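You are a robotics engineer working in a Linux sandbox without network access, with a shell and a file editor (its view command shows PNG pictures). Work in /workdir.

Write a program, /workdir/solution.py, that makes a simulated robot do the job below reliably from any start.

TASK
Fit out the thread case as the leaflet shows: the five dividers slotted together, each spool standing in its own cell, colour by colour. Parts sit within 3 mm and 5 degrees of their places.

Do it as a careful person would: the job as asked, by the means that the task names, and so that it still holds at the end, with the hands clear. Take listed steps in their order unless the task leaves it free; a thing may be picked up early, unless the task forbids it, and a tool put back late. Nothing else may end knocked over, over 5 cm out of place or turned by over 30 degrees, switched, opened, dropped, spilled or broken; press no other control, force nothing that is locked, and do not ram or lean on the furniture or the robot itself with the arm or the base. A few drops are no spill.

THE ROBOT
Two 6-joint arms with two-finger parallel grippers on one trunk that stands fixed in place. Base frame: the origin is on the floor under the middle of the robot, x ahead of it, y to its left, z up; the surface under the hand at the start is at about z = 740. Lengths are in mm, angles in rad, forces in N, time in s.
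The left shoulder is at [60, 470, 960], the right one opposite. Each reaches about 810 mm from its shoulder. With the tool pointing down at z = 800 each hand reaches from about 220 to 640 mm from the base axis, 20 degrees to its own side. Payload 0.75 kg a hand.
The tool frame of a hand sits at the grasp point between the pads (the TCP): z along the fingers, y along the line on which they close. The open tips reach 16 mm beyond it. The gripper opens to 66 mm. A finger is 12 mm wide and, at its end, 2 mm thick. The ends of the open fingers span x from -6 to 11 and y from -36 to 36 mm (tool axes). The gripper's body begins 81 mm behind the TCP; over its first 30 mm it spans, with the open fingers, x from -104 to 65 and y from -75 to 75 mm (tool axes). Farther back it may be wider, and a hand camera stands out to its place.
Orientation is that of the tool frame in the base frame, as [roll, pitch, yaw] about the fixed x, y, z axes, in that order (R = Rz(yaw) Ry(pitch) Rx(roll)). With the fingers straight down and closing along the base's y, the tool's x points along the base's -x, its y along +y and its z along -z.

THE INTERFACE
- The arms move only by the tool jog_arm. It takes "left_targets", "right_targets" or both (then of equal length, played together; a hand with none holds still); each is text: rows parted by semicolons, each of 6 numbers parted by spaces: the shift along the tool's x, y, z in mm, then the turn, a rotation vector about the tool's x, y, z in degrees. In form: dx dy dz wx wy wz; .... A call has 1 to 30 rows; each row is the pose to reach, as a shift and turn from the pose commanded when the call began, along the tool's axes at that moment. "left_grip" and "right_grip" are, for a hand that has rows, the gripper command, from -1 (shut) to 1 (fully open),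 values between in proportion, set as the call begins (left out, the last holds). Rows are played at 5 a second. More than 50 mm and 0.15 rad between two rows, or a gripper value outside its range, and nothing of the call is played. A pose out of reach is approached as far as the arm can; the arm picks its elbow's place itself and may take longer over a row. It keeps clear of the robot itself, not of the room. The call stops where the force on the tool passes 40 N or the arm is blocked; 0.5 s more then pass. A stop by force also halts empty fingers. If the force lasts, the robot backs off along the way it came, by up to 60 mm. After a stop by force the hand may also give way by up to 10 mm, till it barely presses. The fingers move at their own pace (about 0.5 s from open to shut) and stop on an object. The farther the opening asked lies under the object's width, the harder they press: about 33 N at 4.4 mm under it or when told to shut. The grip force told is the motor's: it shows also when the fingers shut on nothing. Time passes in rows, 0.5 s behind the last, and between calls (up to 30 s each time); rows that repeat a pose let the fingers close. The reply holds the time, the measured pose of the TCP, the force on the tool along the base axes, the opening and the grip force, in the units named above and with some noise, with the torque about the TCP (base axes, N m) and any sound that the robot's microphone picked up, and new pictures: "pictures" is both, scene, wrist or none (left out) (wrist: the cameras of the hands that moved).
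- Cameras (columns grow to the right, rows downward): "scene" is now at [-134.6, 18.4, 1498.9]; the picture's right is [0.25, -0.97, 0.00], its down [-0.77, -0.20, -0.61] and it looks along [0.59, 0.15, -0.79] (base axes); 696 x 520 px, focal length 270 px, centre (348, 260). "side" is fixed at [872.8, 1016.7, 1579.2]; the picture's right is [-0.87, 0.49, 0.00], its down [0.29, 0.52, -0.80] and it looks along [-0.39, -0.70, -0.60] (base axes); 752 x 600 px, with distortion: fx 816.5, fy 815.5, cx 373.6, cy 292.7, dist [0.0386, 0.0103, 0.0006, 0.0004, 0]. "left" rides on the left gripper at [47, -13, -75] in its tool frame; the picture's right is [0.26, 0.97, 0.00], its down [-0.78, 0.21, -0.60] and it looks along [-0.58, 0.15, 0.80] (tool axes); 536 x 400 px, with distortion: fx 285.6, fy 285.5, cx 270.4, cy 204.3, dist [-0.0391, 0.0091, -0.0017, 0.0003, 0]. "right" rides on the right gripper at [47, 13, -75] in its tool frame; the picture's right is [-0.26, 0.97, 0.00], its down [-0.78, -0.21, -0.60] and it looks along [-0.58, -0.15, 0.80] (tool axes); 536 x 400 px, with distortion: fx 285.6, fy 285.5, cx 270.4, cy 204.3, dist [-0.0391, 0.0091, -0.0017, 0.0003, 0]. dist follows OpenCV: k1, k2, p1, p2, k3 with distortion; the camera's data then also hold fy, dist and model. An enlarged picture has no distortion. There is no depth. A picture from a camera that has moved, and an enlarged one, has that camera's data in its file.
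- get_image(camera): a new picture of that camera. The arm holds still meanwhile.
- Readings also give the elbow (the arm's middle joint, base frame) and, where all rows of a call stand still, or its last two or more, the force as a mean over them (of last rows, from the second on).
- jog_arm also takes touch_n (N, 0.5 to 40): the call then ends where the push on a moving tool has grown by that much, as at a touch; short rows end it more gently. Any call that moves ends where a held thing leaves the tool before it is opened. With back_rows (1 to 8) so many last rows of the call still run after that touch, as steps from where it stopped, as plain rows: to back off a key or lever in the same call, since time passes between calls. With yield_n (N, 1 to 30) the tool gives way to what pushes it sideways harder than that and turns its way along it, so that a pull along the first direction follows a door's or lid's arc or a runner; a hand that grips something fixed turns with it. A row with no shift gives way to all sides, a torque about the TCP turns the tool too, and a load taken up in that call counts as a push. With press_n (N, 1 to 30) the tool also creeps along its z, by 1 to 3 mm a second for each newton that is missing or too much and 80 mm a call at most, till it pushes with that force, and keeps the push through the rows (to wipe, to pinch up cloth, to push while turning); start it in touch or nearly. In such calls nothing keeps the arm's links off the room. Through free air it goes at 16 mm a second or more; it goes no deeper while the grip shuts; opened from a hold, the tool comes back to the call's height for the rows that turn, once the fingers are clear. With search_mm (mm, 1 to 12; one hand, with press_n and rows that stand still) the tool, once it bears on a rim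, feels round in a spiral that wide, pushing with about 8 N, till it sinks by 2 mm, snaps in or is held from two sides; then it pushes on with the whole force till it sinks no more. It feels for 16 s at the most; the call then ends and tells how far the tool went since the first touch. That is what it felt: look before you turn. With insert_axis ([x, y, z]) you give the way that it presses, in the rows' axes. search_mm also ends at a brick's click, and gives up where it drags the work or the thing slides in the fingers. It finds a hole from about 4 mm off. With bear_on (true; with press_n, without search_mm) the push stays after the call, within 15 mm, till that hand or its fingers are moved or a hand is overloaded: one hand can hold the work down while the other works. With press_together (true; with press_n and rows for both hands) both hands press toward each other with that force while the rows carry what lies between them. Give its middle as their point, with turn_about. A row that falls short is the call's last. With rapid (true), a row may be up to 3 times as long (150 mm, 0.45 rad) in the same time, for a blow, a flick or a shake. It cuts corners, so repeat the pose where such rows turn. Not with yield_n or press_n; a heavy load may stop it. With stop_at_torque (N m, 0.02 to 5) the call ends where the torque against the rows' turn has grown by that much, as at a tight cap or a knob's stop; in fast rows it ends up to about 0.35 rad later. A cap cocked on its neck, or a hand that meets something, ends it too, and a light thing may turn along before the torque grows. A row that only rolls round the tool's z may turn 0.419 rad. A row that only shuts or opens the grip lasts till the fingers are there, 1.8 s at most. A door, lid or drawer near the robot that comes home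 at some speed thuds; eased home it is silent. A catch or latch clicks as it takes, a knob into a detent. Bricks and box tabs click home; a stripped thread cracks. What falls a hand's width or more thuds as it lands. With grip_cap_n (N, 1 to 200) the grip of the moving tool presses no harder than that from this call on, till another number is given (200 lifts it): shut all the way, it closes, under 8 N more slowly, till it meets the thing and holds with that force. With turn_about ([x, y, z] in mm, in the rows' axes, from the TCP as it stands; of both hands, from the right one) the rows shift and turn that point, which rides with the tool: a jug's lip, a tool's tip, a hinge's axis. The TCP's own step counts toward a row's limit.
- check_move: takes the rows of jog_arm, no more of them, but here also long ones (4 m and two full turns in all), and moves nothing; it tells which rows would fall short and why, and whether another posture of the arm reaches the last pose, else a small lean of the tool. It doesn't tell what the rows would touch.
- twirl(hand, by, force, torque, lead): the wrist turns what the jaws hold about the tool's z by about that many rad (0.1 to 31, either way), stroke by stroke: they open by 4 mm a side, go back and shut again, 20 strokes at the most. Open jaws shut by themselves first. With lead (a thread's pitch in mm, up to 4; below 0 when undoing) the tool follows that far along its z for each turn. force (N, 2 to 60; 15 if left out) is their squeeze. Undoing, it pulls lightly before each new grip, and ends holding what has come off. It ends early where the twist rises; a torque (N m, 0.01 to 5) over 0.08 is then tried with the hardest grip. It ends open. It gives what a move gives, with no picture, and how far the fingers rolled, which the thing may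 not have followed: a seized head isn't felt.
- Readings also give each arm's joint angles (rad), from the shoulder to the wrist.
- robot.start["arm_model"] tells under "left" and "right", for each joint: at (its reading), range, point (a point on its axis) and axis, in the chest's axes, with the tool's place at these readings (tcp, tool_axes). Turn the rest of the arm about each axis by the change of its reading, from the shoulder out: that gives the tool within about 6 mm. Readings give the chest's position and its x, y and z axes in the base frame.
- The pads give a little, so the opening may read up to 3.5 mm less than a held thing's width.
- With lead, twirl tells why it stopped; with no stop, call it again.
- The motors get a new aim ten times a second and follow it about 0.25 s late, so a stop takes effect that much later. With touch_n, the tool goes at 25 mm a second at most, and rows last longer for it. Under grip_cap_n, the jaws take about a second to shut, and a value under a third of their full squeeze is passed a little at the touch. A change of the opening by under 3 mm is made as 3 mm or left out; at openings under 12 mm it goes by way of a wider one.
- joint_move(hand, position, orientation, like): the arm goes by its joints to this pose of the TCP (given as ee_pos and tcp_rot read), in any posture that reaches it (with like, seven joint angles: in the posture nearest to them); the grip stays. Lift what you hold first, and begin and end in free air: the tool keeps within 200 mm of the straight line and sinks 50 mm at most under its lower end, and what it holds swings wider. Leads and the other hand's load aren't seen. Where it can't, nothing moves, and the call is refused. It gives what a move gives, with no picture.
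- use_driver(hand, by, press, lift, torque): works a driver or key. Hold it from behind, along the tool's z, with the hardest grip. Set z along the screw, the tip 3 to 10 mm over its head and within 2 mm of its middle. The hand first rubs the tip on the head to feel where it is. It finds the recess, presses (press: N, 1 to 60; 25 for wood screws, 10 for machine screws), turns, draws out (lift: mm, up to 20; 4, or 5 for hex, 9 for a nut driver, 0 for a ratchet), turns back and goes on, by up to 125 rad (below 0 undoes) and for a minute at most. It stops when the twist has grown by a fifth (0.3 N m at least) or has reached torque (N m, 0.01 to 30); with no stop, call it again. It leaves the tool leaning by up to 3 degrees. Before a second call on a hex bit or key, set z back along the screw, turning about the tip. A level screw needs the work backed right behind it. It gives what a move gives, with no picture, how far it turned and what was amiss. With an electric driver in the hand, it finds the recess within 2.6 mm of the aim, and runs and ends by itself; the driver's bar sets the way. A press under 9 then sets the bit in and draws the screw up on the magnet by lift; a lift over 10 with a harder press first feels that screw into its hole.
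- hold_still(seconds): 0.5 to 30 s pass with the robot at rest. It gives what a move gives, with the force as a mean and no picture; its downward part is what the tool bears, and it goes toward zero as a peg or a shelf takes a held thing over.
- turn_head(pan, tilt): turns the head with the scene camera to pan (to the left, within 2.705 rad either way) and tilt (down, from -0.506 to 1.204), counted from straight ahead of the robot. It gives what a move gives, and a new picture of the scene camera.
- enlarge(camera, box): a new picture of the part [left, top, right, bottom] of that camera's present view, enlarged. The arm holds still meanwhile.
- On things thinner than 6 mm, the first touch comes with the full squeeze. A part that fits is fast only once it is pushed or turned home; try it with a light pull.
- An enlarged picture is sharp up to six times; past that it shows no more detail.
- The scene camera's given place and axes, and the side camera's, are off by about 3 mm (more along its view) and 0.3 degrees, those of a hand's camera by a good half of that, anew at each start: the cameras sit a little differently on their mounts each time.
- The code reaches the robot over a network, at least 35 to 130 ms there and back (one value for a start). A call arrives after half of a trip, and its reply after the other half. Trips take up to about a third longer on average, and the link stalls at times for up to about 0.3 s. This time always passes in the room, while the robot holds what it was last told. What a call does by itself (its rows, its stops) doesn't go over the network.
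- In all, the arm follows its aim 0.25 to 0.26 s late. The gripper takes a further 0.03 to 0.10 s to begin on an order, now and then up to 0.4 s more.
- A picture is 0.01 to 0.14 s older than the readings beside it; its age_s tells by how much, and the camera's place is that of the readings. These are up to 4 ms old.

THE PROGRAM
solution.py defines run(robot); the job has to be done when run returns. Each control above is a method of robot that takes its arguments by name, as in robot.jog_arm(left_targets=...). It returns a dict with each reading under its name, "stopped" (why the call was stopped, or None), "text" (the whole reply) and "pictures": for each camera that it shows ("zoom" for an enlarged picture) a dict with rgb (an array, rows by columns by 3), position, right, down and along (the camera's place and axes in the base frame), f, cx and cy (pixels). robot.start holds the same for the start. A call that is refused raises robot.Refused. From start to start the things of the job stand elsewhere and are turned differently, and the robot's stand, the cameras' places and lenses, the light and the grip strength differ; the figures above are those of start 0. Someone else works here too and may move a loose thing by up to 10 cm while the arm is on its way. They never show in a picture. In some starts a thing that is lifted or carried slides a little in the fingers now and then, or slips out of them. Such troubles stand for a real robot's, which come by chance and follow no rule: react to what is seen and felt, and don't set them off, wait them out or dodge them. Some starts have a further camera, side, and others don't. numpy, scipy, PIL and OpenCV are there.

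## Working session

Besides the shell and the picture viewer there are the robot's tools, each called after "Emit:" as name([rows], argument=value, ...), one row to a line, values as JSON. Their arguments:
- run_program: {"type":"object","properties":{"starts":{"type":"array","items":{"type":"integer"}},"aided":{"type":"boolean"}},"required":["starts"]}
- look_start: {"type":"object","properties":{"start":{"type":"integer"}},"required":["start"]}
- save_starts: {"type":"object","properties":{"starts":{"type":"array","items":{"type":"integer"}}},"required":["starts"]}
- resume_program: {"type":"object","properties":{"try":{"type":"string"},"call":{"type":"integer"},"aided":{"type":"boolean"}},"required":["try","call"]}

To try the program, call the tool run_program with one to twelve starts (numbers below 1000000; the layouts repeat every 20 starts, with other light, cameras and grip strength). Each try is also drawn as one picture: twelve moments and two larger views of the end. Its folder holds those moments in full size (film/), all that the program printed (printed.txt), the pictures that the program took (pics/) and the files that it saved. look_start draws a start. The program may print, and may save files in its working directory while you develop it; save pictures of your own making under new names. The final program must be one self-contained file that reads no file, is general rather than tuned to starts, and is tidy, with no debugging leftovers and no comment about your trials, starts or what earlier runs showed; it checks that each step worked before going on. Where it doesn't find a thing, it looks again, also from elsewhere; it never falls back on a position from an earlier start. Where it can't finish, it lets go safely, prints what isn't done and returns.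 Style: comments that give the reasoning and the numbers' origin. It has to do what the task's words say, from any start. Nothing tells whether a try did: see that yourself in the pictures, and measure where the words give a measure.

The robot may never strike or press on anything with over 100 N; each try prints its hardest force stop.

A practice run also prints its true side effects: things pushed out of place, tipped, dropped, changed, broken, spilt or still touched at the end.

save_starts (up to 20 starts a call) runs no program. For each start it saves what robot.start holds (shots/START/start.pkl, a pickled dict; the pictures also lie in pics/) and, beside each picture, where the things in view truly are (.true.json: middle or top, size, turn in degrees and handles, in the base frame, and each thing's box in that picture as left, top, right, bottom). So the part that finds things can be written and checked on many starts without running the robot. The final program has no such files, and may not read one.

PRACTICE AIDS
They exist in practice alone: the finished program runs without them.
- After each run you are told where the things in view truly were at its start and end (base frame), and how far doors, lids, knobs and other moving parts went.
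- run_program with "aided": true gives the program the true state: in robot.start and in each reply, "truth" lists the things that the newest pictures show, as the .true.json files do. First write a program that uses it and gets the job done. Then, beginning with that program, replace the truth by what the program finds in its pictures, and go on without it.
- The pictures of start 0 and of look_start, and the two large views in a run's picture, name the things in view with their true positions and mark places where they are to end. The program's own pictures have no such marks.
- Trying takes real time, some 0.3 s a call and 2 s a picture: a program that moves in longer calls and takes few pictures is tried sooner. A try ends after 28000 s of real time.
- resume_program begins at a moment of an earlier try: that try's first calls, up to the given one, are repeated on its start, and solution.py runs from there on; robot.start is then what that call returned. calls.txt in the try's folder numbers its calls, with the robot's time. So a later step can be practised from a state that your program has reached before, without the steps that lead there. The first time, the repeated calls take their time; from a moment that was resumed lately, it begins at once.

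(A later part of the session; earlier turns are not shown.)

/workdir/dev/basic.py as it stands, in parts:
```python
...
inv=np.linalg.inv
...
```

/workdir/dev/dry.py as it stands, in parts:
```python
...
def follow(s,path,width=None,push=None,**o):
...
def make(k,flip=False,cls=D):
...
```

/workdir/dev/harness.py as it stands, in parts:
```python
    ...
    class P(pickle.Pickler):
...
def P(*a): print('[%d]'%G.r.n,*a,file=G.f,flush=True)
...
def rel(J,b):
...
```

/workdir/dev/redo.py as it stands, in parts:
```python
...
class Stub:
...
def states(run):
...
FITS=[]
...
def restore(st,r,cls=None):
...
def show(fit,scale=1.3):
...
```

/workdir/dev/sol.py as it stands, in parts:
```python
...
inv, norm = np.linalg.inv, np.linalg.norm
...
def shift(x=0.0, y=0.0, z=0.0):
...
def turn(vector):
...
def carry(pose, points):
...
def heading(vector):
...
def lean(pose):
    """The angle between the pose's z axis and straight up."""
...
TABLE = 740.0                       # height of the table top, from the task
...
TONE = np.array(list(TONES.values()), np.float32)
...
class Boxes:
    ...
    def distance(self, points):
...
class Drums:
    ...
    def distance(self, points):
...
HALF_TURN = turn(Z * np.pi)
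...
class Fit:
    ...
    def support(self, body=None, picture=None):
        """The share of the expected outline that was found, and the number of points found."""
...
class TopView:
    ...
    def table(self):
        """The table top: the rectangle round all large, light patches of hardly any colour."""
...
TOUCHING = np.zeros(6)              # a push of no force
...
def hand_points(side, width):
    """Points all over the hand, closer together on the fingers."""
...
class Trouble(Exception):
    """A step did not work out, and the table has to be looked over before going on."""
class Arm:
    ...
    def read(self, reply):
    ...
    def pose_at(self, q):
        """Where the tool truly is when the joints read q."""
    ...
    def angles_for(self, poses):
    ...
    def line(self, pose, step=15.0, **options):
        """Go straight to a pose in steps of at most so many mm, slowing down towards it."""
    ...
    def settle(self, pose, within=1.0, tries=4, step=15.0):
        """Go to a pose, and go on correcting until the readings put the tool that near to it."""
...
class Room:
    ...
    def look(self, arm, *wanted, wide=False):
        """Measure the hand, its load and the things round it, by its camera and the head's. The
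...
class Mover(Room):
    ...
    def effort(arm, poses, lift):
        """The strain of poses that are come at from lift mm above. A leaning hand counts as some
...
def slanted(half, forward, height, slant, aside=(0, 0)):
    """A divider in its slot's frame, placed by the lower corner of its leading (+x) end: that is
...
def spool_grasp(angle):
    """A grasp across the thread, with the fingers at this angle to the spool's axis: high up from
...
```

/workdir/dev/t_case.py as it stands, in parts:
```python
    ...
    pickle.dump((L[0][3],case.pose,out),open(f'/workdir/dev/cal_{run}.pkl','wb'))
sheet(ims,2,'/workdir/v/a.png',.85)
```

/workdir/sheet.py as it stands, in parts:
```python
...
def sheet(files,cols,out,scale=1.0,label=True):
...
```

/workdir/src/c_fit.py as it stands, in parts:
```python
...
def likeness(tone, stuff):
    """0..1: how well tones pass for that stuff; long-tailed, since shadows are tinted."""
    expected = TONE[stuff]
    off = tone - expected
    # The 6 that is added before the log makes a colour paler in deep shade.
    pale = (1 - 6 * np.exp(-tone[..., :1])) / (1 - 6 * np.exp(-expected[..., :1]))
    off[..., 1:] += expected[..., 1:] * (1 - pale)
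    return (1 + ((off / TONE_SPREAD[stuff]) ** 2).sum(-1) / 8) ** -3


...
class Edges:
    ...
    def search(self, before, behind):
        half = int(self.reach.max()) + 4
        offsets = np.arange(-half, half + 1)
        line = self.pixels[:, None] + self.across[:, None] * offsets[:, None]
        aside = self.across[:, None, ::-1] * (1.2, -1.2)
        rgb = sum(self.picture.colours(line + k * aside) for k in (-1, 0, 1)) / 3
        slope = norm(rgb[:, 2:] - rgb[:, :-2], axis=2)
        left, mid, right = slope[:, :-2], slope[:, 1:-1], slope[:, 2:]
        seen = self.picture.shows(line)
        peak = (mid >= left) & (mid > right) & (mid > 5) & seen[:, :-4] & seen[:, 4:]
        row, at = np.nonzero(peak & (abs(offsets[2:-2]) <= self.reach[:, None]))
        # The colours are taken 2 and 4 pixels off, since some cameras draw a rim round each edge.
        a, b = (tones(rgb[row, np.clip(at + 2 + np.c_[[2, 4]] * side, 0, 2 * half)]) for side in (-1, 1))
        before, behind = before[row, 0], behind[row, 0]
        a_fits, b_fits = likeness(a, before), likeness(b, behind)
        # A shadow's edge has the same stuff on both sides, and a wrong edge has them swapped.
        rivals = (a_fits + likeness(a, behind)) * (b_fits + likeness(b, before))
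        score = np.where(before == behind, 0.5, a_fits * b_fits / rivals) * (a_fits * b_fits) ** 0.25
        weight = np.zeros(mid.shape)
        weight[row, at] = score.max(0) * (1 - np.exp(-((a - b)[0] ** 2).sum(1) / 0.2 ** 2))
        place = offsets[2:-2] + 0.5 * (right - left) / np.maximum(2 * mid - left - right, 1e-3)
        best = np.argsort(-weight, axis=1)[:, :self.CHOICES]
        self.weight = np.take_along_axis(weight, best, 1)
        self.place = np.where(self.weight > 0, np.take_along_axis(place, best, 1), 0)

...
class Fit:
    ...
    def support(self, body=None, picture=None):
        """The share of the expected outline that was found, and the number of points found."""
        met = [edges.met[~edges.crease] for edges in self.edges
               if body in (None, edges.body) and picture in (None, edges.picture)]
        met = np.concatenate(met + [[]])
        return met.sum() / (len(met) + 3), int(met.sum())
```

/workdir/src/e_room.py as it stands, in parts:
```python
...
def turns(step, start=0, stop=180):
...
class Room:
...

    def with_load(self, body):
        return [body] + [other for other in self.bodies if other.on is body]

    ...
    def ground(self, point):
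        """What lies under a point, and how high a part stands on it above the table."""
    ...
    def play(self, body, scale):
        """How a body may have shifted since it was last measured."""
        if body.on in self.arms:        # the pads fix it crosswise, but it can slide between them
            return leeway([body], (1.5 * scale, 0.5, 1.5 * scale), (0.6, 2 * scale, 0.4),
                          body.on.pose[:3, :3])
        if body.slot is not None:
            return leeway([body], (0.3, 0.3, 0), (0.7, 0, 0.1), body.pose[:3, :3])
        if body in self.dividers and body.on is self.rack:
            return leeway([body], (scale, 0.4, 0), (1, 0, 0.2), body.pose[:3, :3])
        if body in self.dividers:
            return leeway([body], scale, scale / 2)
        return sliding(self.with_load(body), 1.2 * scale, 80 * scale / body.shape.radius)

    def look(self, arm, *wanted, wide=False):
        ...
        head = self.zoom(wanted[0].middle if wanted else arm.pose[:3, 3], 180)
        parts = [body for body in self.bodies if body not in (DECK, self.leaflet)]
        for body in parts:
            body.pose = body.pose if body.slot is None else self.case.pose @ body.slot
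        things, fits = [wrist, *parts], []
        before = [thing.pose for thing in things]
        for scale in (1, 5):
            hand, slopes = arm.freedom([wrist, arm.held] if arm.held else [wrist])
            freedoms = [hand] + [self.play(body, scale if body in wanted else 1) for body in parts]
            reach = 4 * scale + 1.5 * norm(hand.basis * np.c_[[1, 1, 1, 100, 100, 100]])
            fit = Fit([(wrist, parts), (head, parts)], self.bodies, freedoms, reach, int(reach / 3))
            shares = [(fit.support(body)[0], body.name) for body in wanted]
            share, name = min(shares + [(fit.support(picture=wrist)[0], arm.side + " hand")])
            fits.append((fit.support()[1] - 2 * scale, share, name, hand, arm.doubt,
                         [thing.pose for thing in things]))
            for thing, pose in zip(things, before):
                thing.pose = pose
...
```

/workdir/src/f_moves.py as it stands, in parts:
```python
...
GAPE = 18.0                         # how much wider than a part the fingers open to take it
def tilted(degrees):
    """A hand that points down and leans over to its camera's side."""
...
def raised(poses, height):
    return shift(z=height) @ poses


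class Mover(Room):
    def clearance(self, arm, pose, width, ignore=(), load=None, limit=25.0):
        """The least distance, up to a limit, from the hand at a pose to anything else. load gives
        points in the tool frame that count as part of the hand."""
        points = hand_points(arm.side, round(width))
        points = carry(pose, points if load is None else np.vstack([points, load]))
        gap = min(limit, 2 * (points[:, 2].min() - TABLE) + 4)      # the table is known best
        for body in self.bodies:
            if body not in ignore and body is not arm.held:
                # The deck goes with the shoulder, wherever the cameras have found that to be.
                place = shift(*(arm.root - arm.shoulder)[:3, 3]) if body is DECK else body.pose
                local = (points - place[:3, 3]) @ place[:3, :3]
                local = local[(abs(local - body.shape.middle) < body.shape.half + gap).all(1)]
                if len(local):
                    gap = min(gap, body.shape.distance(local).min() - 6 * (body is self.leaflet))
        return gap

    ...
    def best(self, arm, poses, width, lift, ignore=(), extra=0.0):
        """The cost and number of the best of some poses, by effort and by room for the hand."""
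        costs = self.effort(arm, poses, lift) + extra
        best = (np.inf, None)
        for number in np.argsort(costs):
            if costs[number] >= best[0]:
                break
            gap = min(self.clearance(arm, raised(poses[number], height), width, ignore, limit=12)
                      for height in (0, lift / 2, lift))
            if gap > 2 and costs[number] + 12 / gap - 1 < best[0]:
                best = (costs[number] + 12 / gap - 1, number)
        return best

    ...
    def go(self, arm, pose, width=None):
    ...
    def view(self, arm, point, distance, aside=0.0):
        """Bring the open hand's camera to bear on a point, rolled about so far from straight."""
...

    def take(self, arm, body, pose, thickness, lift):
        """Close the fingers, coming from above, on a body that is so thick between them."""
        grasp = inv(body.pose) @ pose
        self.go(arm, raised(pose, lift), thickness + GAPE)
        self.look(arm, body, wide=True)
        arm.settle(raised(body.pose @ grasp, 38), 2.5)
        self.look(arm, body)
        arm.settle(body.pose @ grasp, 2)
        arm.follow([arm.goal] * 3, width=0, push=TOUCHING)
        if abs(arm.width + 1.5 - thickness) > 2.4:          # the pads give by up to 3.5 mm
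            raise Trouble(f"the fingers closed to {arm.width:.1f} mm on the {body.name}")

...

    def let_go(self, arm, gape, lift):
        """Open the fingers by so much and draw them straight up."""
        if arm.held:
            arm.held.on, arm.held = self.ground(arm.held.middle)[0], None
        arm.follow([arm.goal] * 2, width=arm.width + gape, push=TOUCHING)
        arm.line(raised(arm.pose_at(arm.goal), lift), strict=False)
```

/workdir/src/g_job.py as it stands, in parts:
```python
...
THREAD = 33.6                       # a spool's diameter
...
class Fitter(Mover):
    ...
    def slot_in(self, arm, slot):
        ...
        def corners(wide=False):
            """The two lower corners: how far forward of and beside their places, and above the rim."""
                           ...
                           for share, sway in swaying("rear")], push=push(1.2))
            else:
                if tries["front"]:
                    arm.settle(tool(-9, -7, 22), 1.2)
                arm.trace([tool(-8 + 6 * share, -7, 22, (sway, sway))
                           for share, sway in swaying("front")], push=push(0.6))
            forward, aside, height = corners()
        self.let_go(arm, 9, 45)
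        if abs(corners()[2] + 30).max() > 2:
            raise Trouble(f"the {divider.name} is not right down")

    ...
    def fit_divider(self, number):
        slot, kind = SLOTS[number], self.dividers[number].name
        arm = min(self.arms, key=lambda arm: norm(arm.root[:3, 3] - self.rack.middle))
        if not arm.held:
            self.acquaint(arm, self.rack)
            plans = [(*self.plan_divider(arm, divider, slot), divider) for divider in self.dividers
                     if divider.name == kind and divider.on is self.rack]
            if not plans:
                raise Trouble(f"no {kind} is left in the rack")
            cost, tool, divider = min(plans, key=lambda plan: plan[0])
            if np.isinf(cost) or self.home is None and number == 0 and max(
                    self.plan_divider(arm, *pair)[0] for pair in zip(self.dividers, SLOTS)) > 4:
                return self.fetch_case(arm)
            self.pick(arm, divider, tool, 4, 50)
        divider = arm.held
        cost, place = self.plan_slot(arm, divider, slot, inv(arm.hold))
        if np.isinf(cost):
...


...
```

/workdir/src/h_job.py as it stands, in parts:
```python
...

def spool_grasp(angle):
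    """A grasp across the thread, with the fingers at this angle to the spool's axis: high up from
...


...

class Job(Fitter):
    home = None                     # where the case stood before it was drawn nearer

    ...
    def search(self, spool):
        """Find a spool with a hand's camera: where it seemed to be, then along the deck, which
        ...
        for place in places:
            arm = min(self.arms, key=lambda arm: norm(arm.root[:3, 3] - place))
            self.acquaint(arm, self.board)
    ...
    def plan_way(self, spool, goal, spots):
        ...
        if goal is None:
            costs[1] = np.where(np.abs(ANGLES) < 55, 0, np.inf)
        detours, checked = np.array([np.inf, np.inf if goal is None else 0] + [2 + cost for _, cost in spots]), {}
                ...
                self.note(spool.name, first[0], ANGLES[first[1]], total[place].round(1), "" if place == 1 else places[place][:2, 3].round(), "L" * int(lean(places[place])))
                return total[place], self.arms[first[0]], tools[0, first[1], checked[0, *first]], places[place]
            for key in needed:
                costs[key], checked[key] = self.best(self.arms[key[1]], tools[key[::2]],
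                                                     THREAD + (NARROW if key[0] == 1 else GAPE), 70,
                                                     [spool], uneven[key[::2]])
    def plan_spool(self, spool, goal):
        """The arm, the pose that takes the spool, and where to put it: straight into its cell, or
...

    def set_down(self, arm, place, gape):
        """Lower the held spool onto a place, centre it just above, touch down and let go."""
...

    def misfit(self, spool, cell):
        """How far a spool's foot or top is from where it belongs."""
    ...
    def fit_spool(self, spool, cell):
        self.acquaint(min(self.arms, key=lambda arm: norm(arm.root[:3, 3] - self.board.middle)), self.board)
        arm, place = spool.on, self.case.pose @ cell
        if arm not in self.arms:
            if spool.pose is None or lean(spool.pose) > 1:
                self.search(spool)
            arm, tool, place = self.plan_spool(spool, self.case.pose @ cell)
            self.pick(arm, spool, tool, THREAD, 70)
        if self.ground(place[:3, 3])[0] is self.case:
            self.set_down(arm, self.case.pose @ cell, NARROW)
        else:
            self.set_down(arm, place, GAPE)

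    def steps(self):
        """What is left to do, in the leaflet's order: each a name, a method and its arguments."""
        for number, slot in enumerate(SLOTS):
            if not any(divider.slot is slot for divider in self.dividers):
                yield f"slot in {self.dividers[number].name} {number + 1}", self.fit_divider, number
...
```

```bash
cd /workdir/runs; grep -n FIT_SPOOL 010_start19/trace.txt | awk '{printf "%s%s ",$1,$4}'; echo; awk '/FIT_SPOOL/{n++} n>=1&&n<=4' 010_start19/trace.txt | cut -c1-170| grep -v -E 'TAKE|LET_GO|SET_DOWN'; awk '/!!/{exit} {print}' 010_start19/trace.txt | tail -22 | cut -c1-170; grep -B8 -A12 'held thing left' 010_start3/trace.txt | cut -c1-170
```

```text
84:[230]red 98:[270]orange 110:[299]yellow 122:[326]yellow 134:[357]green 146:[388]teal 158:[420]blue 170:[448]purple 182:[479]pink 194:[511]brown 206:[545]pink 218:[576]white 230:[605]grey 242:[639]orange 253:[659]orange 259:[664]orange 265:[669]orange 271:[674]orange 277:[679]orange 283:[684]orange 289:[689]orange 
[230] FIT_SPOOL t=305 red spool 
[236]   r45 w87/647 m9.8 case 82/267 76/397 at(343.0 47.4 137.4) 
[239]   r10 w83/677 m3.1 boar 81/93 88/156  
[239] NOTE red spool 1 0 1.4  
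[243]   r25 w90/556 m2.5 red  94/89 95/108 at(380.9 -248.5 778.0|0) 
[246]   r6 w92/513 m0.4 red  95/110 94/72 at(380.9 -248.4 778.0|0) 
[252]   r6 w88/496 m0.6 red  89/122 91/53 at(382.4 -247.6 848.2|0) hold(0.2 0.6 20.5|0.3)
[256]   r24 w85/476 m1.2 case 84/209 82/478 at(343.0 47.4 137.4) red  90/122 93/55 cell(1.6 -0.9 70.7|0.0 -0.1) hold(-0.5 0.5 20.4|0.3)
[260]   r6 w77/376 m0.3 case 76/172 77/361 at(343.0 47.4 137.4) red  76/102 50/14 cell(0.7 -0.1 10.0|-0.6 1.0) hold(0.0 0.7 19.6|1.4)
[266]   r6 w75/381 m0.1 case 75/177 77/346 at(343.1 47.4 137.4) red  72/96 25/2 cell(0.6 -1.1 2.2|-0.1 0.6) hold(0.1 0.7 19.4|1.5)
[270]   r6 w85/611 m0.5 case 85/226 79/450 at(343.0 47.4 137.4) red  65/64 64/25 cell(0.6 -1.3 0.0|0.0 0.0) 
[270] FIT_SPOOL t=369 orange spool 
[270] NOTE orange spool 1 0 1.4  
[274]   r23 w92/228 m1.1 oran 92/86 97/113 at(244.5 -317.0 778.0|0) 
[277]   r6 w96/224 m0.3 oran 93/107 96/102 at(244.5 -317.1 778.0|0) 
[282]   r6 w91/256 m1.4 oran 87/127 88/45 at(246.7 -314.0 853.2|1) hold(1.4 0.6 18.7|-0.7)
[286]   r23 w88/597 m0.7 case 73/118 78/353 at(343.1 47.4 137.4) oran 89/127 0/0 cell(1.4 0.2 71.9|0.1 0.0) hold(1.5 0.6 18.6|-0.8)
[291]   r6 w83/561 m2.0 case 83/108 78/283 at(343.2 47.5 137.5) oran 69/102 0/0 cell(-0.6 0.7 6.2|-0.1 -0.5) hold(1.5 0.6 18.5|-0.7)
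[295]   r6 w78/524 m0.9 case 79/99 80/289 at(343.2 47.5 137.5) oran 64/92 0/0 cell(-0.3 -0.6 1.3|-0.2 0.1) hold(1.4 0.6 18.7|-0.7)
[299]   r6 w83/654 m0.4 case 71/175 78/334 at(343.1 47.4 137.4) oran 66/68 44/4 cell(-0.2 -0.6 0.0|0.0 0.0) 
[299] FIT_SPOOL t=412 yellow spool 
[299] NOTE yellow spool 1 0 1.4  
[303]   r23 w92/503 m0.8 yell 91/84 92/102 at(452.0 -156.1 778.0|0) 
[306]   r6 w86/454 m0.2 yell 91/108 91/67 at(452.0 -156.0 778.0|0) 
[311]   r6 w88/444 m0.7 yell 83/113 88/57 at(455.2 -156.1 850.0|1) hold(0.1 0.4 21.1|-0.2)
[314]   r23 w86/546 m0.9 case 86/203 80/320 at(343.1 47.4 137.5) yell 78/113 85/52 cell(1.6 -0.3 72.2|0.3 0.0) hold(0.3 0.4 20.8|0.1)
[318]   r22 w79/439 m0.3 case 83/156 78/258 at(343.2 47.5 137.5) yell 56/75 29/6 cell(-0.5 2.9 6.6|1.0 -0.0) hold(0.9 0.6 19.9|1.1)
[322]   r22 w79/482 m0.2 case 84/178 77/256 at(343.3 47.6 137.5) yell 56/78 26/6 cell(0.5 -2.0 2.6|-0.0 0.2) hold(1.0 0.7 19.5|1.5)
[326]   r6 w85/660 m1.6 case 89/232 77/304 at(343.1 47.4 137.4) yell 65/60 59/48 cell(0.0 -2.4 0.0|0.0 0.0) 
[326] FIT_SPOOL t=452 yellow spool 
[326] NOTE yellow spool 0 -12 3.4  
[332]   r23 w88/732 m1.3 yell 68/46 0/0 cell(0.4 -1.9 0.0|0.0 0.0) 
[336]   r6 w86/728 m0.6 yell 64/65 0/0 cell(0.7 -2.1 0.0|0.0 0.0) 
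[341]   r6 w89/698 m0.3 yell 88/106 0/0 cell(-4.6 -0.6 76.0|0.6 0.3) hold(-2.1 1.7 18.1|11.8)
[344]   r22 w91/716 m0.4 case 86/147 91/292 at(343.2 47.5 137.4) yell 91/106 0/0 cell(0.5 -0.7 73.5|0.2 -0.1) hold(-2.1 1.7 18.0|11.8)
[348]   r6 w87/653 m0.4 case 79/100 95/217 at(343.5 47.7 137.3) yell 86/108 0/0 cell(1.4 -0.2 5.4|-0.6 0.0) hold(-2.1 1.8 18.0|11.9)
[353]   r6 w84/621 m0.5 case 77/92 92/202 at(343.6 47.7 137.3) yell 76/94 0/0 cell(-0.6 1.3 0.8|0.1 -0.2) hold(-2.1 1.8 18.0|11.9)
[357]   r6 w88/736 m0.2 case 87/204 89/268 at(343.2 47.5 137.4) yell 68/57 0/0 cell(-0.6 1.0 0.0|0.0 0.0) 
[601]   r31 w56/350 m0.8 case 27/12 76/339 at(343.0 47.4 137.5) whit 35/39 64/7 cell(0.1 -1.0 1.1|-0.2 0.5) hold(6.3 0.8 16.8|-19.0)
[601] LET_GO t=842 right  
[605]   r6 w77/561 m0.8 case 72/110 74/353 at(343.0 47.4 137.5) whit 73/70 76/37 cell(-0.8 -0.5 0.0|0.0 0.0) 
[605] FIT_SPOOL t=848 grey spool 
[605] NOTE grey spool 1 28 4.7  
[605] TAKE t=848 right grey spool   
[608]   r22 w80/187 m1.0 grey 82/65 94/108 at(244.8 -248.7 778.0|0) 
[612]   r6 w87/220 m0.9 grey 83/109 89/108 at(244.8 -248.8 778.0|0) 
[617]   r6 w65/182 m0.9 grey 56/87 85/71 at(243.3 -249.2 850.5|1) hold(8.4 0.5 16.5|-27.5)
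[617] SET_DOWN t=863 right  
[620]   r22 w75/468 m0.6 case 72/73 74/224 at(343.1 47.4 137.5) grey 82/116 0/0 cell(0.5 -0.2 70.4|1.1 1.9) hold(9.0 0.7 16.5|-25.5) BAD ['rack']
[628]   r31 w60/271 m0.6 case 54/46 69/165 at(343.1 47.3 137.5) grey 57/59 0/0 cell(-3.0 3.9 1.4|1.1 -0.7) hold(9.1 0.8 16.1|-24.9)
[635]   r22 w66/295 m0.3 case 78/69 73/172 at(343.2 47.4 137.5) grey 58/64 0/0 cell(0.0 -1.8 1.8|0.3 0.3) hold(9.2 0.8 15.9|-24.7)
[635] LET_GO t=885 right  
[639]   r6 w74/441 m0.3 case 72/84 74/218 at(343.0 47.4 137.5) grey 85/71 22/2 cell(0.2 -2.2 0.0|0.0 0.0)  BAD ['rack']
[639] FIT_SPOOL t=889 orange spool 
[639] NOTE orange spool 1 12 3.3  
[639] TAKE t=889 right orange spool   
[642]   r22 w77/616 m0.7 oran 53/58 36/13 cell(-0.8 -0.9 0.0|0.0 0.0) 
[649]   r22 w75/541 m0.2 oran 42/55 39/11 cell(-0.8 -0.9 0.0|0.0 0.0) 
[654]   r6 w81/549 m0.2 oran 88/140 43/6 cell(1.3 -2.3 76.9|1.3 1.2) hold(4.7 0.7 15.1|-10.2)
[654] SET_DOWN t=908 right  
[26]   r25 w87/256 m3.3 case 88/152 58/188 at(487.4 57.8 58.5) 
[30]   r7 w87/257 m0.5 case 89/164 58/186 at(487.5 57.8 58.5) 
[40] LET_GO t=60 left  
[44]   r23 w87/245 m0.6 case 88/155 62/215 at(451.0 60.3 60.0) 
[44] FIT_DIVIDER t=64 
[44] TAKE t=64 left long divider   
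[47]   r23 w79/429 m2.1 long 93/76 97/86  
[50]   r6 w79/424 m0.5 long 92/83 96/67  
[53] !! While trying to slot in long divider 1: the left arm was stopped (stopped in row 5 (left hand): the held thing left the tool; the commanded pose is now the measur
[53] WITHDRAW t=76
[54] LET_GO t=77 left  
[58] SURVEY t=86
[61]   missing [] lying ['blue spool']
[61] FIT_DIVIDER t=86 
[61] TAKE t=86 left long divider   
[64]   r23 w79/431 m0.7 long 94/88 96/88  
[67]   r6 w80/420 m0.6 long 92/88 94/68  
[72]   r6 w87/392 m0.5 long 92/65 94/63  hold(-25.6 0.3 9.3|0.2)
[72] SLOT_IN t=103 left 
[75]   r24 w89/234 m3.9 case 87/167 71/319 at(450.9 60.4 60.0) long 93/67 95/117 slot(-10.9 -0.2 16.6|-9.9 -0.5 37.8|-0.0) hold(-25.9 0.4 10.8|0.3)
[78]   r6 w87/213 m0.8 case 84/147 68/310 at(450.9 60.4 60.1) long 93/66 94/101 slot(-10.4 -0.9 3.1|-9.3 -0.4 25.1|-0.2) hold(-25.9 0.5 10.8|0.3)
```

```bash
cd /workdir && cat > dev/see.py <<'E'
"""see.py run call... : redo the looks that ended at these calls and draw them into v/a.png"""
from redo import *
from harness import rel
import glob
for f in glob.glob('/workdir/v/*.png'): os.remove(f)
args=[a for a in sys.argv[1:] if a[0]!='-']; run=args[0]; r=Stub(run); S={s[0]+2:s for s in states(run) if s[1]=='look'}; ims=[]
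for n in map(int,args[1:]):
    J,a,k=restore(S[n],r)
    try: J.look(*a,**k)
    except Trouble as e: print(e)
    fit=FITS[-1]; print(n,*[(b.name,round(fit.support(b)[0],2),rel(J,b)) for b in a[1:]])
    im=show(fit,1.3 if '-w' in sys.argv else 1.0); ims.append(im[:,:697] if '-w' in sys.argv else im); cv2.putText(ims[-1],str(n),(4,16),0,.6,(0,255,255),2)
sheet(ims,2 if '-w' in sys.argv else 1,'/workdir/v/a.png')
E
cd dev; python see.py 010_start19 291 318 628 649 -w
```

```text
291 ('case', np.float64(0.81), 'at(343.2 47.5 137.5)') ('orange spool', np.float64(0.68), 'cell(-0.6 0.7 6.2|-0.1 -0.5)')
318 ('case', np.float64(0.78), 'at(343.2 47.6 137.5)') ('yellow spool', np.float64(0.58), 'cell(-0.7 2.9 5.4|0.1 -0.7)')
628 ('case', np.float64(0.65), 'at(343.1 47.4 137.5)') ('grey spool', np.float64(0.55), 'cell(-3.1 3.8 1.4|1.2 -0.6)')
649 ('orange spool', np.float64(0.41), 'cell(-0.8 -0.9 0.0|0.0 0.0)')
```

View /workdir/v/a.png

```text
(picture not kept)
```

```bash
cd /workdir && cat > dev/t1.py <<'E'
from harness import *
def why(J,arm,pose,w,ign=()):
    pts=hand_points(arm.side,round(w)); P=carry(pose,pts)
    d=[(b.distance(P).min().round(1),b.name,pts[b.distance(P).argmin()].round().tolist()) for b in J.bodies if b is not arm.held and b not in ign]
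    return min(d), P[:,2].min().round()-740
if __name__=='__main__':
  for run in ('010_start3','010_start8'):
    r=Stub(run); st=[s for s in states(run) if s[1]=='fit_divider'][-1]; J,a,k=restore(st,r); arm=J.left; print(a,arm.hold[:3,3])
    for s in J.case.pose@SLOTS[a[0]]@BOTH_WAYS:
        t=s@inv(arm.hold); print(J.effort(arm,t,35),arm.angles_for(t),arm.angles_for(s@slanted(80.5,-10,22,22)@inv(arm.hold)),why(J,arm,t,12))
  run='010_start19'; r=Stub(run); st=[s for s in states(run) if s[1]=='fit_spool'][-1]; J,a,k=restore(st,r); arm=J.right
  for t in (J.case.pose@a[1]@AROUND@inv(arm.hold))[::3]: print(J.effort(arm,t,72),arm.angles_for(t),why(J,arm,t,46))
E
cd dev; python t1.py; grep -B3 -A3 BAD ../runs/010_start19/trace.txt | head -5 | cut -c1-150;  grep -c BAD ../runs/010_start*/trace.txt
```

```text
(2,) [ 1.23  0.62 10.64]
inf [-0.88  1.05  0.77 -0.04  1.32  2.88] [-0.9   0.87  0.92  0.01  1.23  2.85] ((np.float64(9.6), 'case', [5.0, 8.0, 16.0]), np.float64(22.0))
0.4305829965807597 [-0.89  1.02  0.83 -0.03  1.28 -0.27] [-0.88  1.11  0.44 -0.08  1.71 -0.26] ((np.float64(9.6), 'case', [5.0, 8.0, 16.0]), np.float64(22.0))
(2,) [ 3.16  0.08 11.12]
inf [-1.    1.35  0.2  -0.12  1.77  2.6 ] [-1.02  1.25  0.2  -0.06  1.76  2.6 ] ((np.float64(9.8), 'case', [5.0, -8.0, 16.0]), np.float64(22.0))
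1.0074286980012812 [-1.07  1.08  0.74  0.1   1.15 -0.63] [-1.05  1.24  0.2   0.02  1.65 -0.57] ((np.float64(9.8), 'case', [5.0, -8.0, 16.0]), np.float64(22.0))
inf [ 1.04  0.99  0.87 -0.04  1.5   3.01] ((np.float64(-1.6), 'yellow spool', [11.0, -34.0, -10.0]), np.float64(41.0))
0.28622244424453736 [ 1.08  0.93  0.97 -0.16  1.39  2.29] ((np.float64(-0.2), 'case', [0.0, -24.0, 16.0]), np.float64(41.0))
0.1151157932248492 [ 1.1   0.84  1.16 -0.23  1.18  1.57] ((np.float64(-0.3), 'case', [5.0, -24.0, 16.0]), np.float64(41.0))
0.1151157932248492 [ 1.08  0.76  1.31 -0.18  0.97  0.77] ((np.float64(-0.2), 'short divider', [0.0, -24.0, 16.0]), np.float64(41.0))
0.1151157932248492 [ 1.03  0.73  1.37 -0.01  0.9  -0.15] ((np.float64(-0.5), 'red spool', [11.0, -34.0, -10.0]), np.float64(41.0))
0.1151157932248492 [ 0.99  0.77  1.29  0.14  1.01 -1.06] ((np.float64(-0.2), 'long divider', [0.0, -24.0, 16.0]), np.float64(41.0))
0.1151157932248492 [ 0.98  0.86  1.12  0.16  1.22 -1.85] ((np.float64(-0.4), 'long divider', [5.0, -24.0, 16.0]), np.float64(41.0))
0.9806249830627991 [ 1.    0.95  0.94  0.09  1.42 -2.56] ((np.float64(-0.2), 'short divider', [0.0, -24.0, 16.0]), np.float64(41.0))
[612]   r6 w87/220 m0.9 grey 83/109 89/108 at(244.8 -248.8 778.0|0) 
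[617]   r6 w65/182 m0.9 grey 56/87 85/71 at(243.3 -249.2 850.5|1) hold(8.4 0.5 16.5|-27.5)
[617] SET_DOWN t=863 right  
[620]   r22 w75/468 m0.6 case 72/73 74/224 at(343.1 47.4 137.5) grey 82/116 0/0 cell(0.5 -0.2 70.4|1.1 1.9) hold(9.0 0.7 16.5|-25.5) BAD ['rack']
[628]   r31 w60/271 m0.6 case 54/46 69/165 at(343.1 47.3 137.5) grey 57/59 0/0 cell(-3.0 3.9 1.4|1.1 -0.7) hold(9.1 0.8 16.1|-24.9)
../runs/010_start17/trace.txt:0
../runs/010_start19/trace.txt:2
../runs/010_start3/trace.txt:0
../runs/010_start8/trace.txt:0
```

```bash
cd /workdir && cp dev/t1.py dev/why.py && cat > dev/t1.py <<'E'
from why import why
from dry import *
for k,i in ((10,5),(13,1),(15,1),(7,1),(0,5)):
    J=make(k); sp=J.spools[i]; arm=J.right; out=[]
    print(k,sp.middle,heading(sp.pose[:3,2])/DEG)
    for an in range(-140,141,10):
        for az in range(0,360,10):
            t=sp.pose@turn(Z*az*DEG)@spool_grasp(an); e=J.effort(arm,t,40)
            if np.isfinite(e) and abs(t[2,1])<.6: w=why(J,arm,t,48,[sp]); out.append((float(w[0][0]),an,az,round(float(e),1),w[0][1:],float(w[1])))
    for o in sorted(out,reverse=True)[:7]: print('  ',o)
E
cd dev; python t1.py
```

```text
10 [ 220.53 -108.83  757.27] 96.34271754460909
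   (-0.5, 120, 200, 2.6, ('case', [-8.0, -46.0, -40.0]), -5.0)
   (-0.8, 100, 200, 0.5, ('case', [-3.0, -46.0, -40.0]), -5.0)
   (-0.8, -100, 20, 0.5, ('case', [3.0, 46.0, -40.0]), -5.0)
   (-0.9, 110, 200, 1.1, ('case', [-8.0, -46.0, -40.0]), -6.0)
   (-0.9, 90, 200, 0.4, ('case', [8.0, -46.0, -40.0]), -5.0)
   (-0.9, -90, 20, 0.5, ('case', [-8.0, 46.0, -40.0]), -5.0)
   (-0.9, -110, 20, 1.1, ('case', [8.0, 46.0, -40.0]), -6.0)
13 [ 220.   -507.    757.27] -85.0
   (15.9, 80, 150, 1.1, ('deck', [11.0, -35.0, -10.0]), -8.0)
   (15.9, -80, 330, 1.1, ('deck', [-11.0, 35.0, -10.0]), -8.0)
   (15.7, 70, 150, 1.5, ('deck', [-13.0, -37.0, -15.0]), -9.0)
   (15.7, -70, 330, 1.5, ('deck', [13.0, 37.0, -15.0]), -9.0)
   (15.0, 90, 150, 1.0, ('deck', [11.0, -35.0, -10.0]), -8.0)
   (15.0, -90, 330, 1.0, ('deck', [-11.0, 35.0, -10.0]), -8.0)
   (14.0, 100, 150, 1.1, ('deck', [13.0, -37.0, -15.0]), -8.0)
15 [ 213.   -367.    757.27] 171.0
   (8.9, 110, 210, 1.3, ('deck', [-29.0, 49.0, -45.0]), -9.0)
   (7.6, 130, 150, 3.7, ('board', [65.0, 28.0, -68.0]), -8.0)
   (7.1, 110, 200, 0.8, ('deck', [-29.0, 49.0, -45.0]), -6.0)
   (6.0, 120, 190, 2.3, ('grey spool', [28.0, -58.0, -81.0]), -2.0)
   (5.5, 110, 190, 1.0, ('deck', [-29.0, 49.0, -45.0]), -2.0)
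   (4.1, -110, 0, 0.4, ('deck', [29.0, -49.0, -45.0]), 2.0)
   (3.2, -110, 10, 0.5, ('deck', [52.0, 13.0, -68.0]), -2.0)
7 [ 206.   -491.    757.27] 177.0
   (16.3, 130, 160, 3.5, ('deck', [-114.0, 25.0, -95.0]), -5.0)
   (14.8, 130, 150, 2.8, ('deck', [-10.0, -33.0, -5.0]), -8.0)
   (8.6, 130, 200, 4.0, ('grey spool', [14.0, -55.0, -57.0]), -5.0)
   (2.6, -120, 340, 1.3, ('purple spool', [-114.0, 25.0, -95.0]), -5.0)
   (2.5, 140, 160, 5.0, ('board', [65.0, 13.0, -68.0]), -4.0)
   (2.2, -120, 330, 1.8, ('deck', [65.0, -2.0, -68.0]), -8.0)
   (2.0, -110, 0, 0.5, ('deck', [29.0, -49.0, -45.0]), 2.0)
0 [ 213.   -159.    757.27] 179.0
   (22.7, 130, 190, 2.0, ('board', [65.0, -2.0, -68.0]), -1.0)
   (21.4, 130, 200, 2.0, ('deck', [-10.0, 33.0, -5.0]), -5.0)
   (20.2, 120, 190, 1.1, ('deck', [-29.0, 49.0, -45.0]), -2.0)
   (20.2, 120, 180, 1.5, ('deck', [-29.0, 49.0, -45.0]), 2.0)
   (19.8, 130, 210, 2.5, ('deck', [-9.0, 31.0, 0.0]), -8.0)
   (19.4, 120, 200, 1.3, ('deck', [-11.0, 35.0, -10.0]), -5.0)
   (17.5, 120, 210, 1.8, ('deck', [-70.0, -25.0, -95.0]), -8.0)
```

```bash
cd /workdir && python - <<'E'
p='src/f_moves.py'; s=open(p).read()
s=s.replace('''    return shift(z=height) @ poses
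''','''    """Poses higher up; from low down beside the deck, the way up slants out from under it."""
    poses = np.array(poses)
    poses[..., 0, 3] += 0.4 * height * ((poses[..., 0, 3] < 245) & (poses[..., 2, 3] < TABLE + 33))
    return shift(z=height) @ poses
''')
s=s.replace("if gap > 2 and costs","if gap > 1 and costs")
s=s.replace("gap = min(limit, 2 * (points[:, 2].min() - TABLE) + 4)      # the table is known best","gap = min(limit, 2 * (points[:, 2].min() - TABLE) + 6)      # the table is known best")
old=s[s.index("    def take("):s.index("    def let_go(")]
new='''    def take(self, arm, body, pose, thickness, lift, gape=GAPE):
        """Close the fingers, coming from above, on a body that is so thick between them."""
        grasp = inv(body.pose) @ pose
        self.go(arm, raised(pose, lift), thickness + gape)
        self.look(arm, body, wide=True)
        arm.settle(raised(body.pose @ grasp, 36), 2.5)
        self.look(arm, body)
        arm.settle(body.pose @ grasp, 1.6)
        arm.follow([arm.goal] * 3, width=0, push=TOUCHING)
        if abs(arm.width + 1.5 - thickness) > 2.4:          # the pads give by up to 3.5 mm
            raise Trouble(f"the fingers closed to {arm.width:.1f} mm on the {body.name}")

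    def pick(self, arm, body, pose, thickness, lift, gape=GAPE):
        self.take(arm, body, pose, thickness, lift, gape)
        self.look(arm, body)            # while it still stands, its height is known exactly
        arm.held, arm.hold, arm.grip, body.on = body, inv(arm.pose) @ body.pose, arm.width, arm
        arm.line(raised(arm.pose_at(arm.goal), lift), strict=False)

'''
s=s.replace(old,new); open(p,'w').write(s)

p='src/h_job.py'; s=open(p).read()
old=s[s.index("def spool_grasp("):s.index("class Job")]
new='''# Grasps across the thread, by the angle between the fingers and the spool's axis. From above they
# take it high up, which keeps them out of the cell; from the side they take it at the middle and
# with their tips, which keeps them off the table.
ANGLES = np.outer((0, 12, 21, 28, 35, 42, 50, 70, 90, 105, 120), (1, -1)).ravel()[1:]
STEEP = np.digitize(abs(ANGLES), (38, 55))
AROUND = np.array(turns(10, stop=360))
SPOOL_GRASPS = np.array([AROUND @ shift(z=(50, 38, 30)[kind]) @ tilted(angle) @ shift(z=(0, -2, -8)[kind])
                         for angle, kind in zip(ANGLES, STEEP)])
NARROW = 12.0                       # how much wider than a spool the fingers open where room is short
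GAPES = np.where(STEEP == 2, NARROW, GAPE)


'''
s=s.replace(old,new)
s=s.replace("THREAD + (NARROW if key[0] == 1 else GAPE)","THREAD + (NARROW if key[0] == 1 else GAPES[key[2]])").replace("checked[0, *first]], places[place]","checked[0, *first]], GAPES[first[1]], places[place]").replace("np.where(np.abs(ANGLES) < 55, 0, np.inf)","np.where(STEEP < 2, 0, np.inf)")
old=s[s.index("    def set_down("):s.index("    def misfit(")]
new='''    def set_down(self, arm, place):
        """Lower the held spool onto a place, centre it just above, and let go."""
        spool, base = arm.held, self.ground(carry(place, arm.held.shape.middle))[0] or self.table
        wanted = (self.case, spool) if base is self.case else (spool,)
        tools = place @ AROUND @ inv(arm.hold)
        _, number, gape = min(((*self.best(arm, tools, THREAD + gape, 72, (), (tools[:, 2, 1] / 0.2) ** 2 + 24 / gape), gape)
                               for gape in (GAPE, NARROW, 7)), key=lambda plan: plan[0])
        if number is None:
            raise Trouble(f"the {spool.name} cannot be set down as it is held")
        place = inv(base.pose) @ place @ AROUND[number]

        def tool(height):
            return raised(base.pose @ place @ inv(arm.hold), height)

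        self.go(arm, tool(72))
        self.look(arm, *wanted, wide=True)
        arm.settle(tool(40), 3)
        arm.settle(tool(9), 3)
        self.look(arm, *wanted)
        within = 1.1 if base is self.case else 4
        for _ in range(4):
            arm.settle(tool(2), within, 6)
            self.look(arm, *wanted)
            off = spool.middle - carry(base.pose @ place, spool.shape.middle)
            if norm(off[:2]) < within and off[2] < 4:
                break
        self.let_go(arm, gape + 1, 60)
        spool.pose = shift(*off[:2]) @ base.pose @ place
        self.look(arm, *wanted)

'''
s=s.replace(old,new)
old=s[s.index("        arm, place = spool.on"):s.index("    def steps(")]
new='''        arm, place = spool.on, self.case.pose @ cell
        if self.misfit(spool, cell) < 6:                # nearly right: measure again before meddling
            arm = self.nearest(spool.middle)
            if self.view(arm, spool.middle, 190):
                self.look(arm, self.case, spool)
            if self.misfit(spool, cell) < 2:
                return
        if spool.on not in self.arms:
            if spool.pose is None or lean(spool.pose) > 1:
                self.search(spool)
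            arm, tool, gape, place = self.plan_spool(spool, self.case.pose @ cell)
            self.pick(arm, spool, tool, THREAD, 70, gape)
        self.set_down(arm, self.case.pose @ cell if self.ground(place[:3, 3])[0] is self.case else place)

'''
s=s.replace(old,new)
s=s.replace("min(self.arms, key=lambda arm: norm(arm.root[:3, 3] - self.board.middle))","self.nearest(self.board.middle)").replace("min(self.arms, key=lambda arm: norm(arm.root[:3, 3] - place))","self.nearest(place)")
open(p,'w').write(s)

p='src/g_job.py'; s=open(p).read()
s=s.replace("min(self.arms, key=lambda arm: norm(arm.root[:3, 3] - self.rack.middle))","self.nearest(self.rack.middle)")
s=s.replace('''            self.pick(arm, divider, tool, 4, 50)
''','''            if tool[:3, 0] @ divider.pose[:3, 0] < 0:
                divider.pose = divider.pose @ HALF_TURN
            self.pick(arm, divider, tool, 4, 50)
''').replace("if abs(corners()[2] + 30).max() > 2:","if corners()[2].max() > -28:")
open(p,'w').write(s)

p='src/e_room.py'; s=open(p).read()
s=s.replace('''    def with_load(''','''    def nearest(self, point):
        return min(self.arms, key=lambda arm: norm(arm.root[:3, 3] - point))

    def with_load(''')
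s=s.replace("(1.5 * scale, 0.5, 1.5 * scale), (0.6, 2 * scale, 0.4)","(1.2 * scale, 0.1, 1.2 * scale), (0.3, 2 * scale, 0.2)")
s=s.replace("scale if body in wanted else 1)","scale if body in wanted else 0.4)")
open(p,'w').write(s)

p='src/c_fit.py'; s=open(p).read()
s=s.replace('''    return (1 + ((off / TONE''','''    off[..., 0] = np.maximum(off[..., 0], 0.5 * off[..., 0] - 0.3)     # shade can be deep
    return (1 + ((off / TONE''')
s=s.replace("(mid > 5) &","(mid > 2 + 0.01 * rgb[:, 2:-2].sum(2)) &")
s=s.replace('''        slope = norm(rgb[:, 2:]''','''        self.faint = self.crease | (rgb[:, half - 3:half + 4].mean(2).max(1) < 28)
        slope = norm(rgb[:, 2:]''').replace("edges.met[~edges.crease]","edges.met[edges.met & ~edges.crease | ~edges.faint]")
open(p,'w').write(s)
E
./build.sh; cd dev; python see.py 010_start19 291 318 628 649 601 -w
cat > fmt.sh <<'E'
uniq | sed -E 's/\.0\|/|/g; s/(red|ora|yel|gre|tea|blu|pur|pin|bro|whi|bla)[a-z]* ([01]) /\1\2 /g; s/(long|shor) l//g' | cut -c1-700
E
(python dry.py 0 20 10 7 > /tmp/a.txt 2>&1 & python dry.py 13 33 15 35 >/tmp/b.txt 2>&1; wait); cat /tmp/a.txt /tmp/b.txt | sh fmt.sh
```

```text
291 ('case', np.float64(0.86), 'at(343.2 47.5 137.5)') ('orange spool', np.float64(0.87), 'cell(-0.7 0.7 6.2|-0.0 -0.5)')
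318 ('case', np.float64(0.86), 'at(343.2 47.6 137.5)') ('yellow spool', np.float64(0.74), 'cell(-0.6 2.9 5.3|0.0 -0.7)')
628 ('case', np.float64(0.75), 'at(343.1 47.4 137.5)') ('grey spool', np.float64(0.8), 'cell(-3.1 4.1 1.5|1.2 -0.7)')
649 ('orange spool', np.float64(0.65), 'cell(-0.8 -0.9 0.0|0.0 0.0)')
601 ('case', np.float64(0.77), 'at(343.0 47.4 137.5)') ('white spool', np.float64(0.67), 'cell(0.1 -1.0 1.1|-0.2 0.6)')
== 0 [0.7, 0.7, 0.4, 0.4, 0.4]
Traceback (most recent call last):
  File "/workdir/dev/dry.py", line 40, in <module>
    try: J.work()
         ~~~~~~^^
  File "/workdir/dev/sol.py", line 1665, in work
    method(*arguments)
    ~~~~~~^^^^^^^^^^^^
  File "/workdir/dev/sol.py", line 1468, in fit_divider
    self.pick(arm, divider, tool, 4, 50)
    ~~~~~~~~~^^^^^^^^^^^^^^^^^^^^^^^^^^^
  File "/workdir/dev/sol.py", line 1280, in pick
    self.take(arm, body, pose, thickness, lift, gape)
    ~~~~~~~~~^^^^^^^^^^^^^^^^^^^^^^^^^^^^^^^^^^^^^^^^
TypeError: D.take() takes 6 positional arguments but 7 were given

 cpu 2 sim 30
== 20 [0.7, 0.7, 0.4, 0.4, 0.4]
Traceback (most recent call last):
  File "/workdir/dev/dry.py", line 40, in <module>
    try: J.work()
         ~~~~~~^^
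  File "/workdir/dev/sol.py", line 1665, in work
    method(*arguments)
    ~~~~~~^^^^^^^^^^^^
  File "/workdir/dev/sol.py", line 1468, in fit_divider
    self.pick(arm, divider, tool, 4, 50)
    ~~~~~~~~~^^^^^^^^^^^^^^^^^^^^^^^^^^^
  File "/workdir/dev/sol.py", line 1280, in pick
    self.take(arm, body, pose, thickness, lift, gape)
    ~~~~~~~~~^^^^^^^^^^^^^^^^^^^^^^^^^^^^^^^^^^^^^^^^
TypeError: D.take() takes 6 positional arguments but 7 were given

 cpu 1 sim 30
== 10 [0.7, 6.5, 2.3, 1.5, 0.7]
Traceback (most recent call last):
  File "/workdir/dev/dry.py", line 40, in <module>
    try: J.work()
         ~~~~~~^^
  File "/workdir/dev/sol.py", line 1665, in work
    method(*arguments)
    ~~~~~~^^^^^^^^^^^^
  File "/workdir/dev/sol.py", line 1468, in fit_divider
    self.pick(arm, divider, tool, 4, 50)
    ~~~~~~~~~^^^^^^^^^^^^^^^^^^^^^^^^^^^
  File "/workdir/dev/sol.py", line 1280, in pick
    self.take(arm, body, pose, thickness, lift, gape)
    ~~~~~~~~~^^^^^^^^^^^^^^^^^^^^^^^^^^^^^^^^^^^^^^^^
TypeError: D.take() takes 6 positional arguments but 7 were given

case r 0 -26|DRAG [-9. 16.  0.] cpu 2 sim 55
== 7 [5.4, inf, 6.0, inf, inf]
Traceback (most recent call last):
  File "/workdir/dev/dry.py", line 40, in <module>
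    try: J.work()
         ~~~~~~^^
  File "/workdir/dev/sol.py", line 1665, in work
    method(*arguments)
    ~~~~~~^^^^^^^^^^^^
  File "/workdir/dev/sol.py", line 1468, in fit_divider
    self.pick(arm, divider, tool, 4, 50)
    ~~~~~~~~~^^^^^^^^^^^^^^^^^^^^^^^^^^^
  File "/workdir/dev/sol.py", line 1280, in pick
    self.take(arm, body, pose, thickness, lift, gape)
    ~~~~~~~~~^^^^^^^^^^^^^^^^^^^^^^^^^^^^^^^^^^^^^^^^
TypeError: D.take() takes 6 positional arguments but 7 were given

case r 0 -26|DRAG [-95.  55.   0.] cpu 2 sim 64
== 13 [13.1, 1.7, 1.5, 2.8, 11.1]
Traceback (most recent call last):
  File "/workdir/dev/dry.py", line 40, in <module>
    try: J.work()
         ~~~~~~^^
  File "/workdir/dev/sol.py", line 1665, in work
    method(*arguments)
    ~~~~~~^^^^^^^^^^^^
  File "/workdir/dev/sol.py", line 1468, in fit_divider
    self.pick(arm, divider, tool, 4, 50)
    ~~~~~~~~~^^^^^^^^^^^^^^^^^^^^^^^^^^^
  File "/workdir/dev/sol.py", line 1280, in pick
    self.take(arm, body, pose, thickness, lift, gape)
    ~~~~~~~~~^^^^^^^^^^^^^^^^^^^^^^^^^^^^^^^^^^^^^^^^
TypeError: D.take() takes 6 positional arguments but 7 were given

case r 0 26|DRAG [ 0. 32.  0.] cpu 1 sim 56
== 33 [13.1, 1.7, 1.5, 2.8, 11.1]
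Traceback (most recent call last):
  File "/workdir/dev/dry.py", line 40, in <module>
    try: J.work()
         ~~~~~~^^
  File "/workdir/dev/sol.py", line 1665, in work
    method(*arguments)
    ~~~~~~^^^^^^^^^^^^
  File "/workdir/dev/sol.py", line 1468, in fit_divider
    self.pick(arm, divider, tool, 4, 50)
    ~~~~~~~~~^^^^^^^^^^^^^^^^^^^^^^^^^^^
  File "/workdir/dev/sol.py", line 1280, in pick
    self.take(arm, body, pose, thickness, lift, gape)
    ~~~~~~~~~^^^^^^^^^^^^^^^^^^^^^^^^^^^^^^^^^^^^^^^^
TypeError: D.take() takes 6 positional arguments but 7 were given

case r 0 26|DRAG [ 0. 32.  0.] cpu 1 sim 56
== 15 [2.4, inf, 5.2, 2.8, 1.1]
Traceback (most recent call last):
  File "/workdir/dev/dry.py", line 40, in <module>
    try: J.work()
         ~~~~~~^^
  File "/workdir/dev/sol.py", line 1665, in work
    method(*arguments)
    ~~~~~~^^^^^^^^^^^^
  File "/workdir/dev/sol.py", line 1468, in fit_divider
    self.pick(arm, divider, tool, 4, 50)
    ~~~~~~~~~^^^^^^^^^^^^^^^^^^^^^^^^^^^
  File "/workdir/dev/sol.py", line 1280, in pick
    self.take(arm, body, pose, thickness, lift, gape)
    ~~~~~~~~~^^^^^^^^^^^^^^^^^^^^^^^^^^^^^^^^^^^^^^^^
TypeError: D.take() takes 6 positional arguments but 7 were given

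case l 0 26|DRAG [-16.  28.  -0.] cpu 2 sim 52
== 35 [2.4, inf, 5.2, 2.8, 1.1]
Traceback (most recent call last):
  File "/workdir/dev/dry.py", line 40, in <module>
    try: J.work()
         ~~~~~~^^
  File "/workdir/dev/sol.py", line 1665, in work
    method(*arguments)
    ~~~~~~^^^^^^^^^^^^
  File "/workdir/dev/sol.py", line 1468, in fit_divider
    self.pick(arm, divider, tool, 4, 50)
    ~~~~~~~~~^^^^^^^^^^^^^^^^^^^^^^^^^^^
  File "/workdir/dev/sol.py", line 1280, in pick
    self.take(arm, body, pose, thickness, lift, gape)
    ~~~~~~~~~^^^^^^^^^^^^^^^^^^^^^^^^^^^^^^^^^^^^^^^^
TypeError: D.take() takes 6 positional arguments but 7 were given

case l 0 26|DRAG [-16.  28.  -0.] cpu 2 sim 52
```

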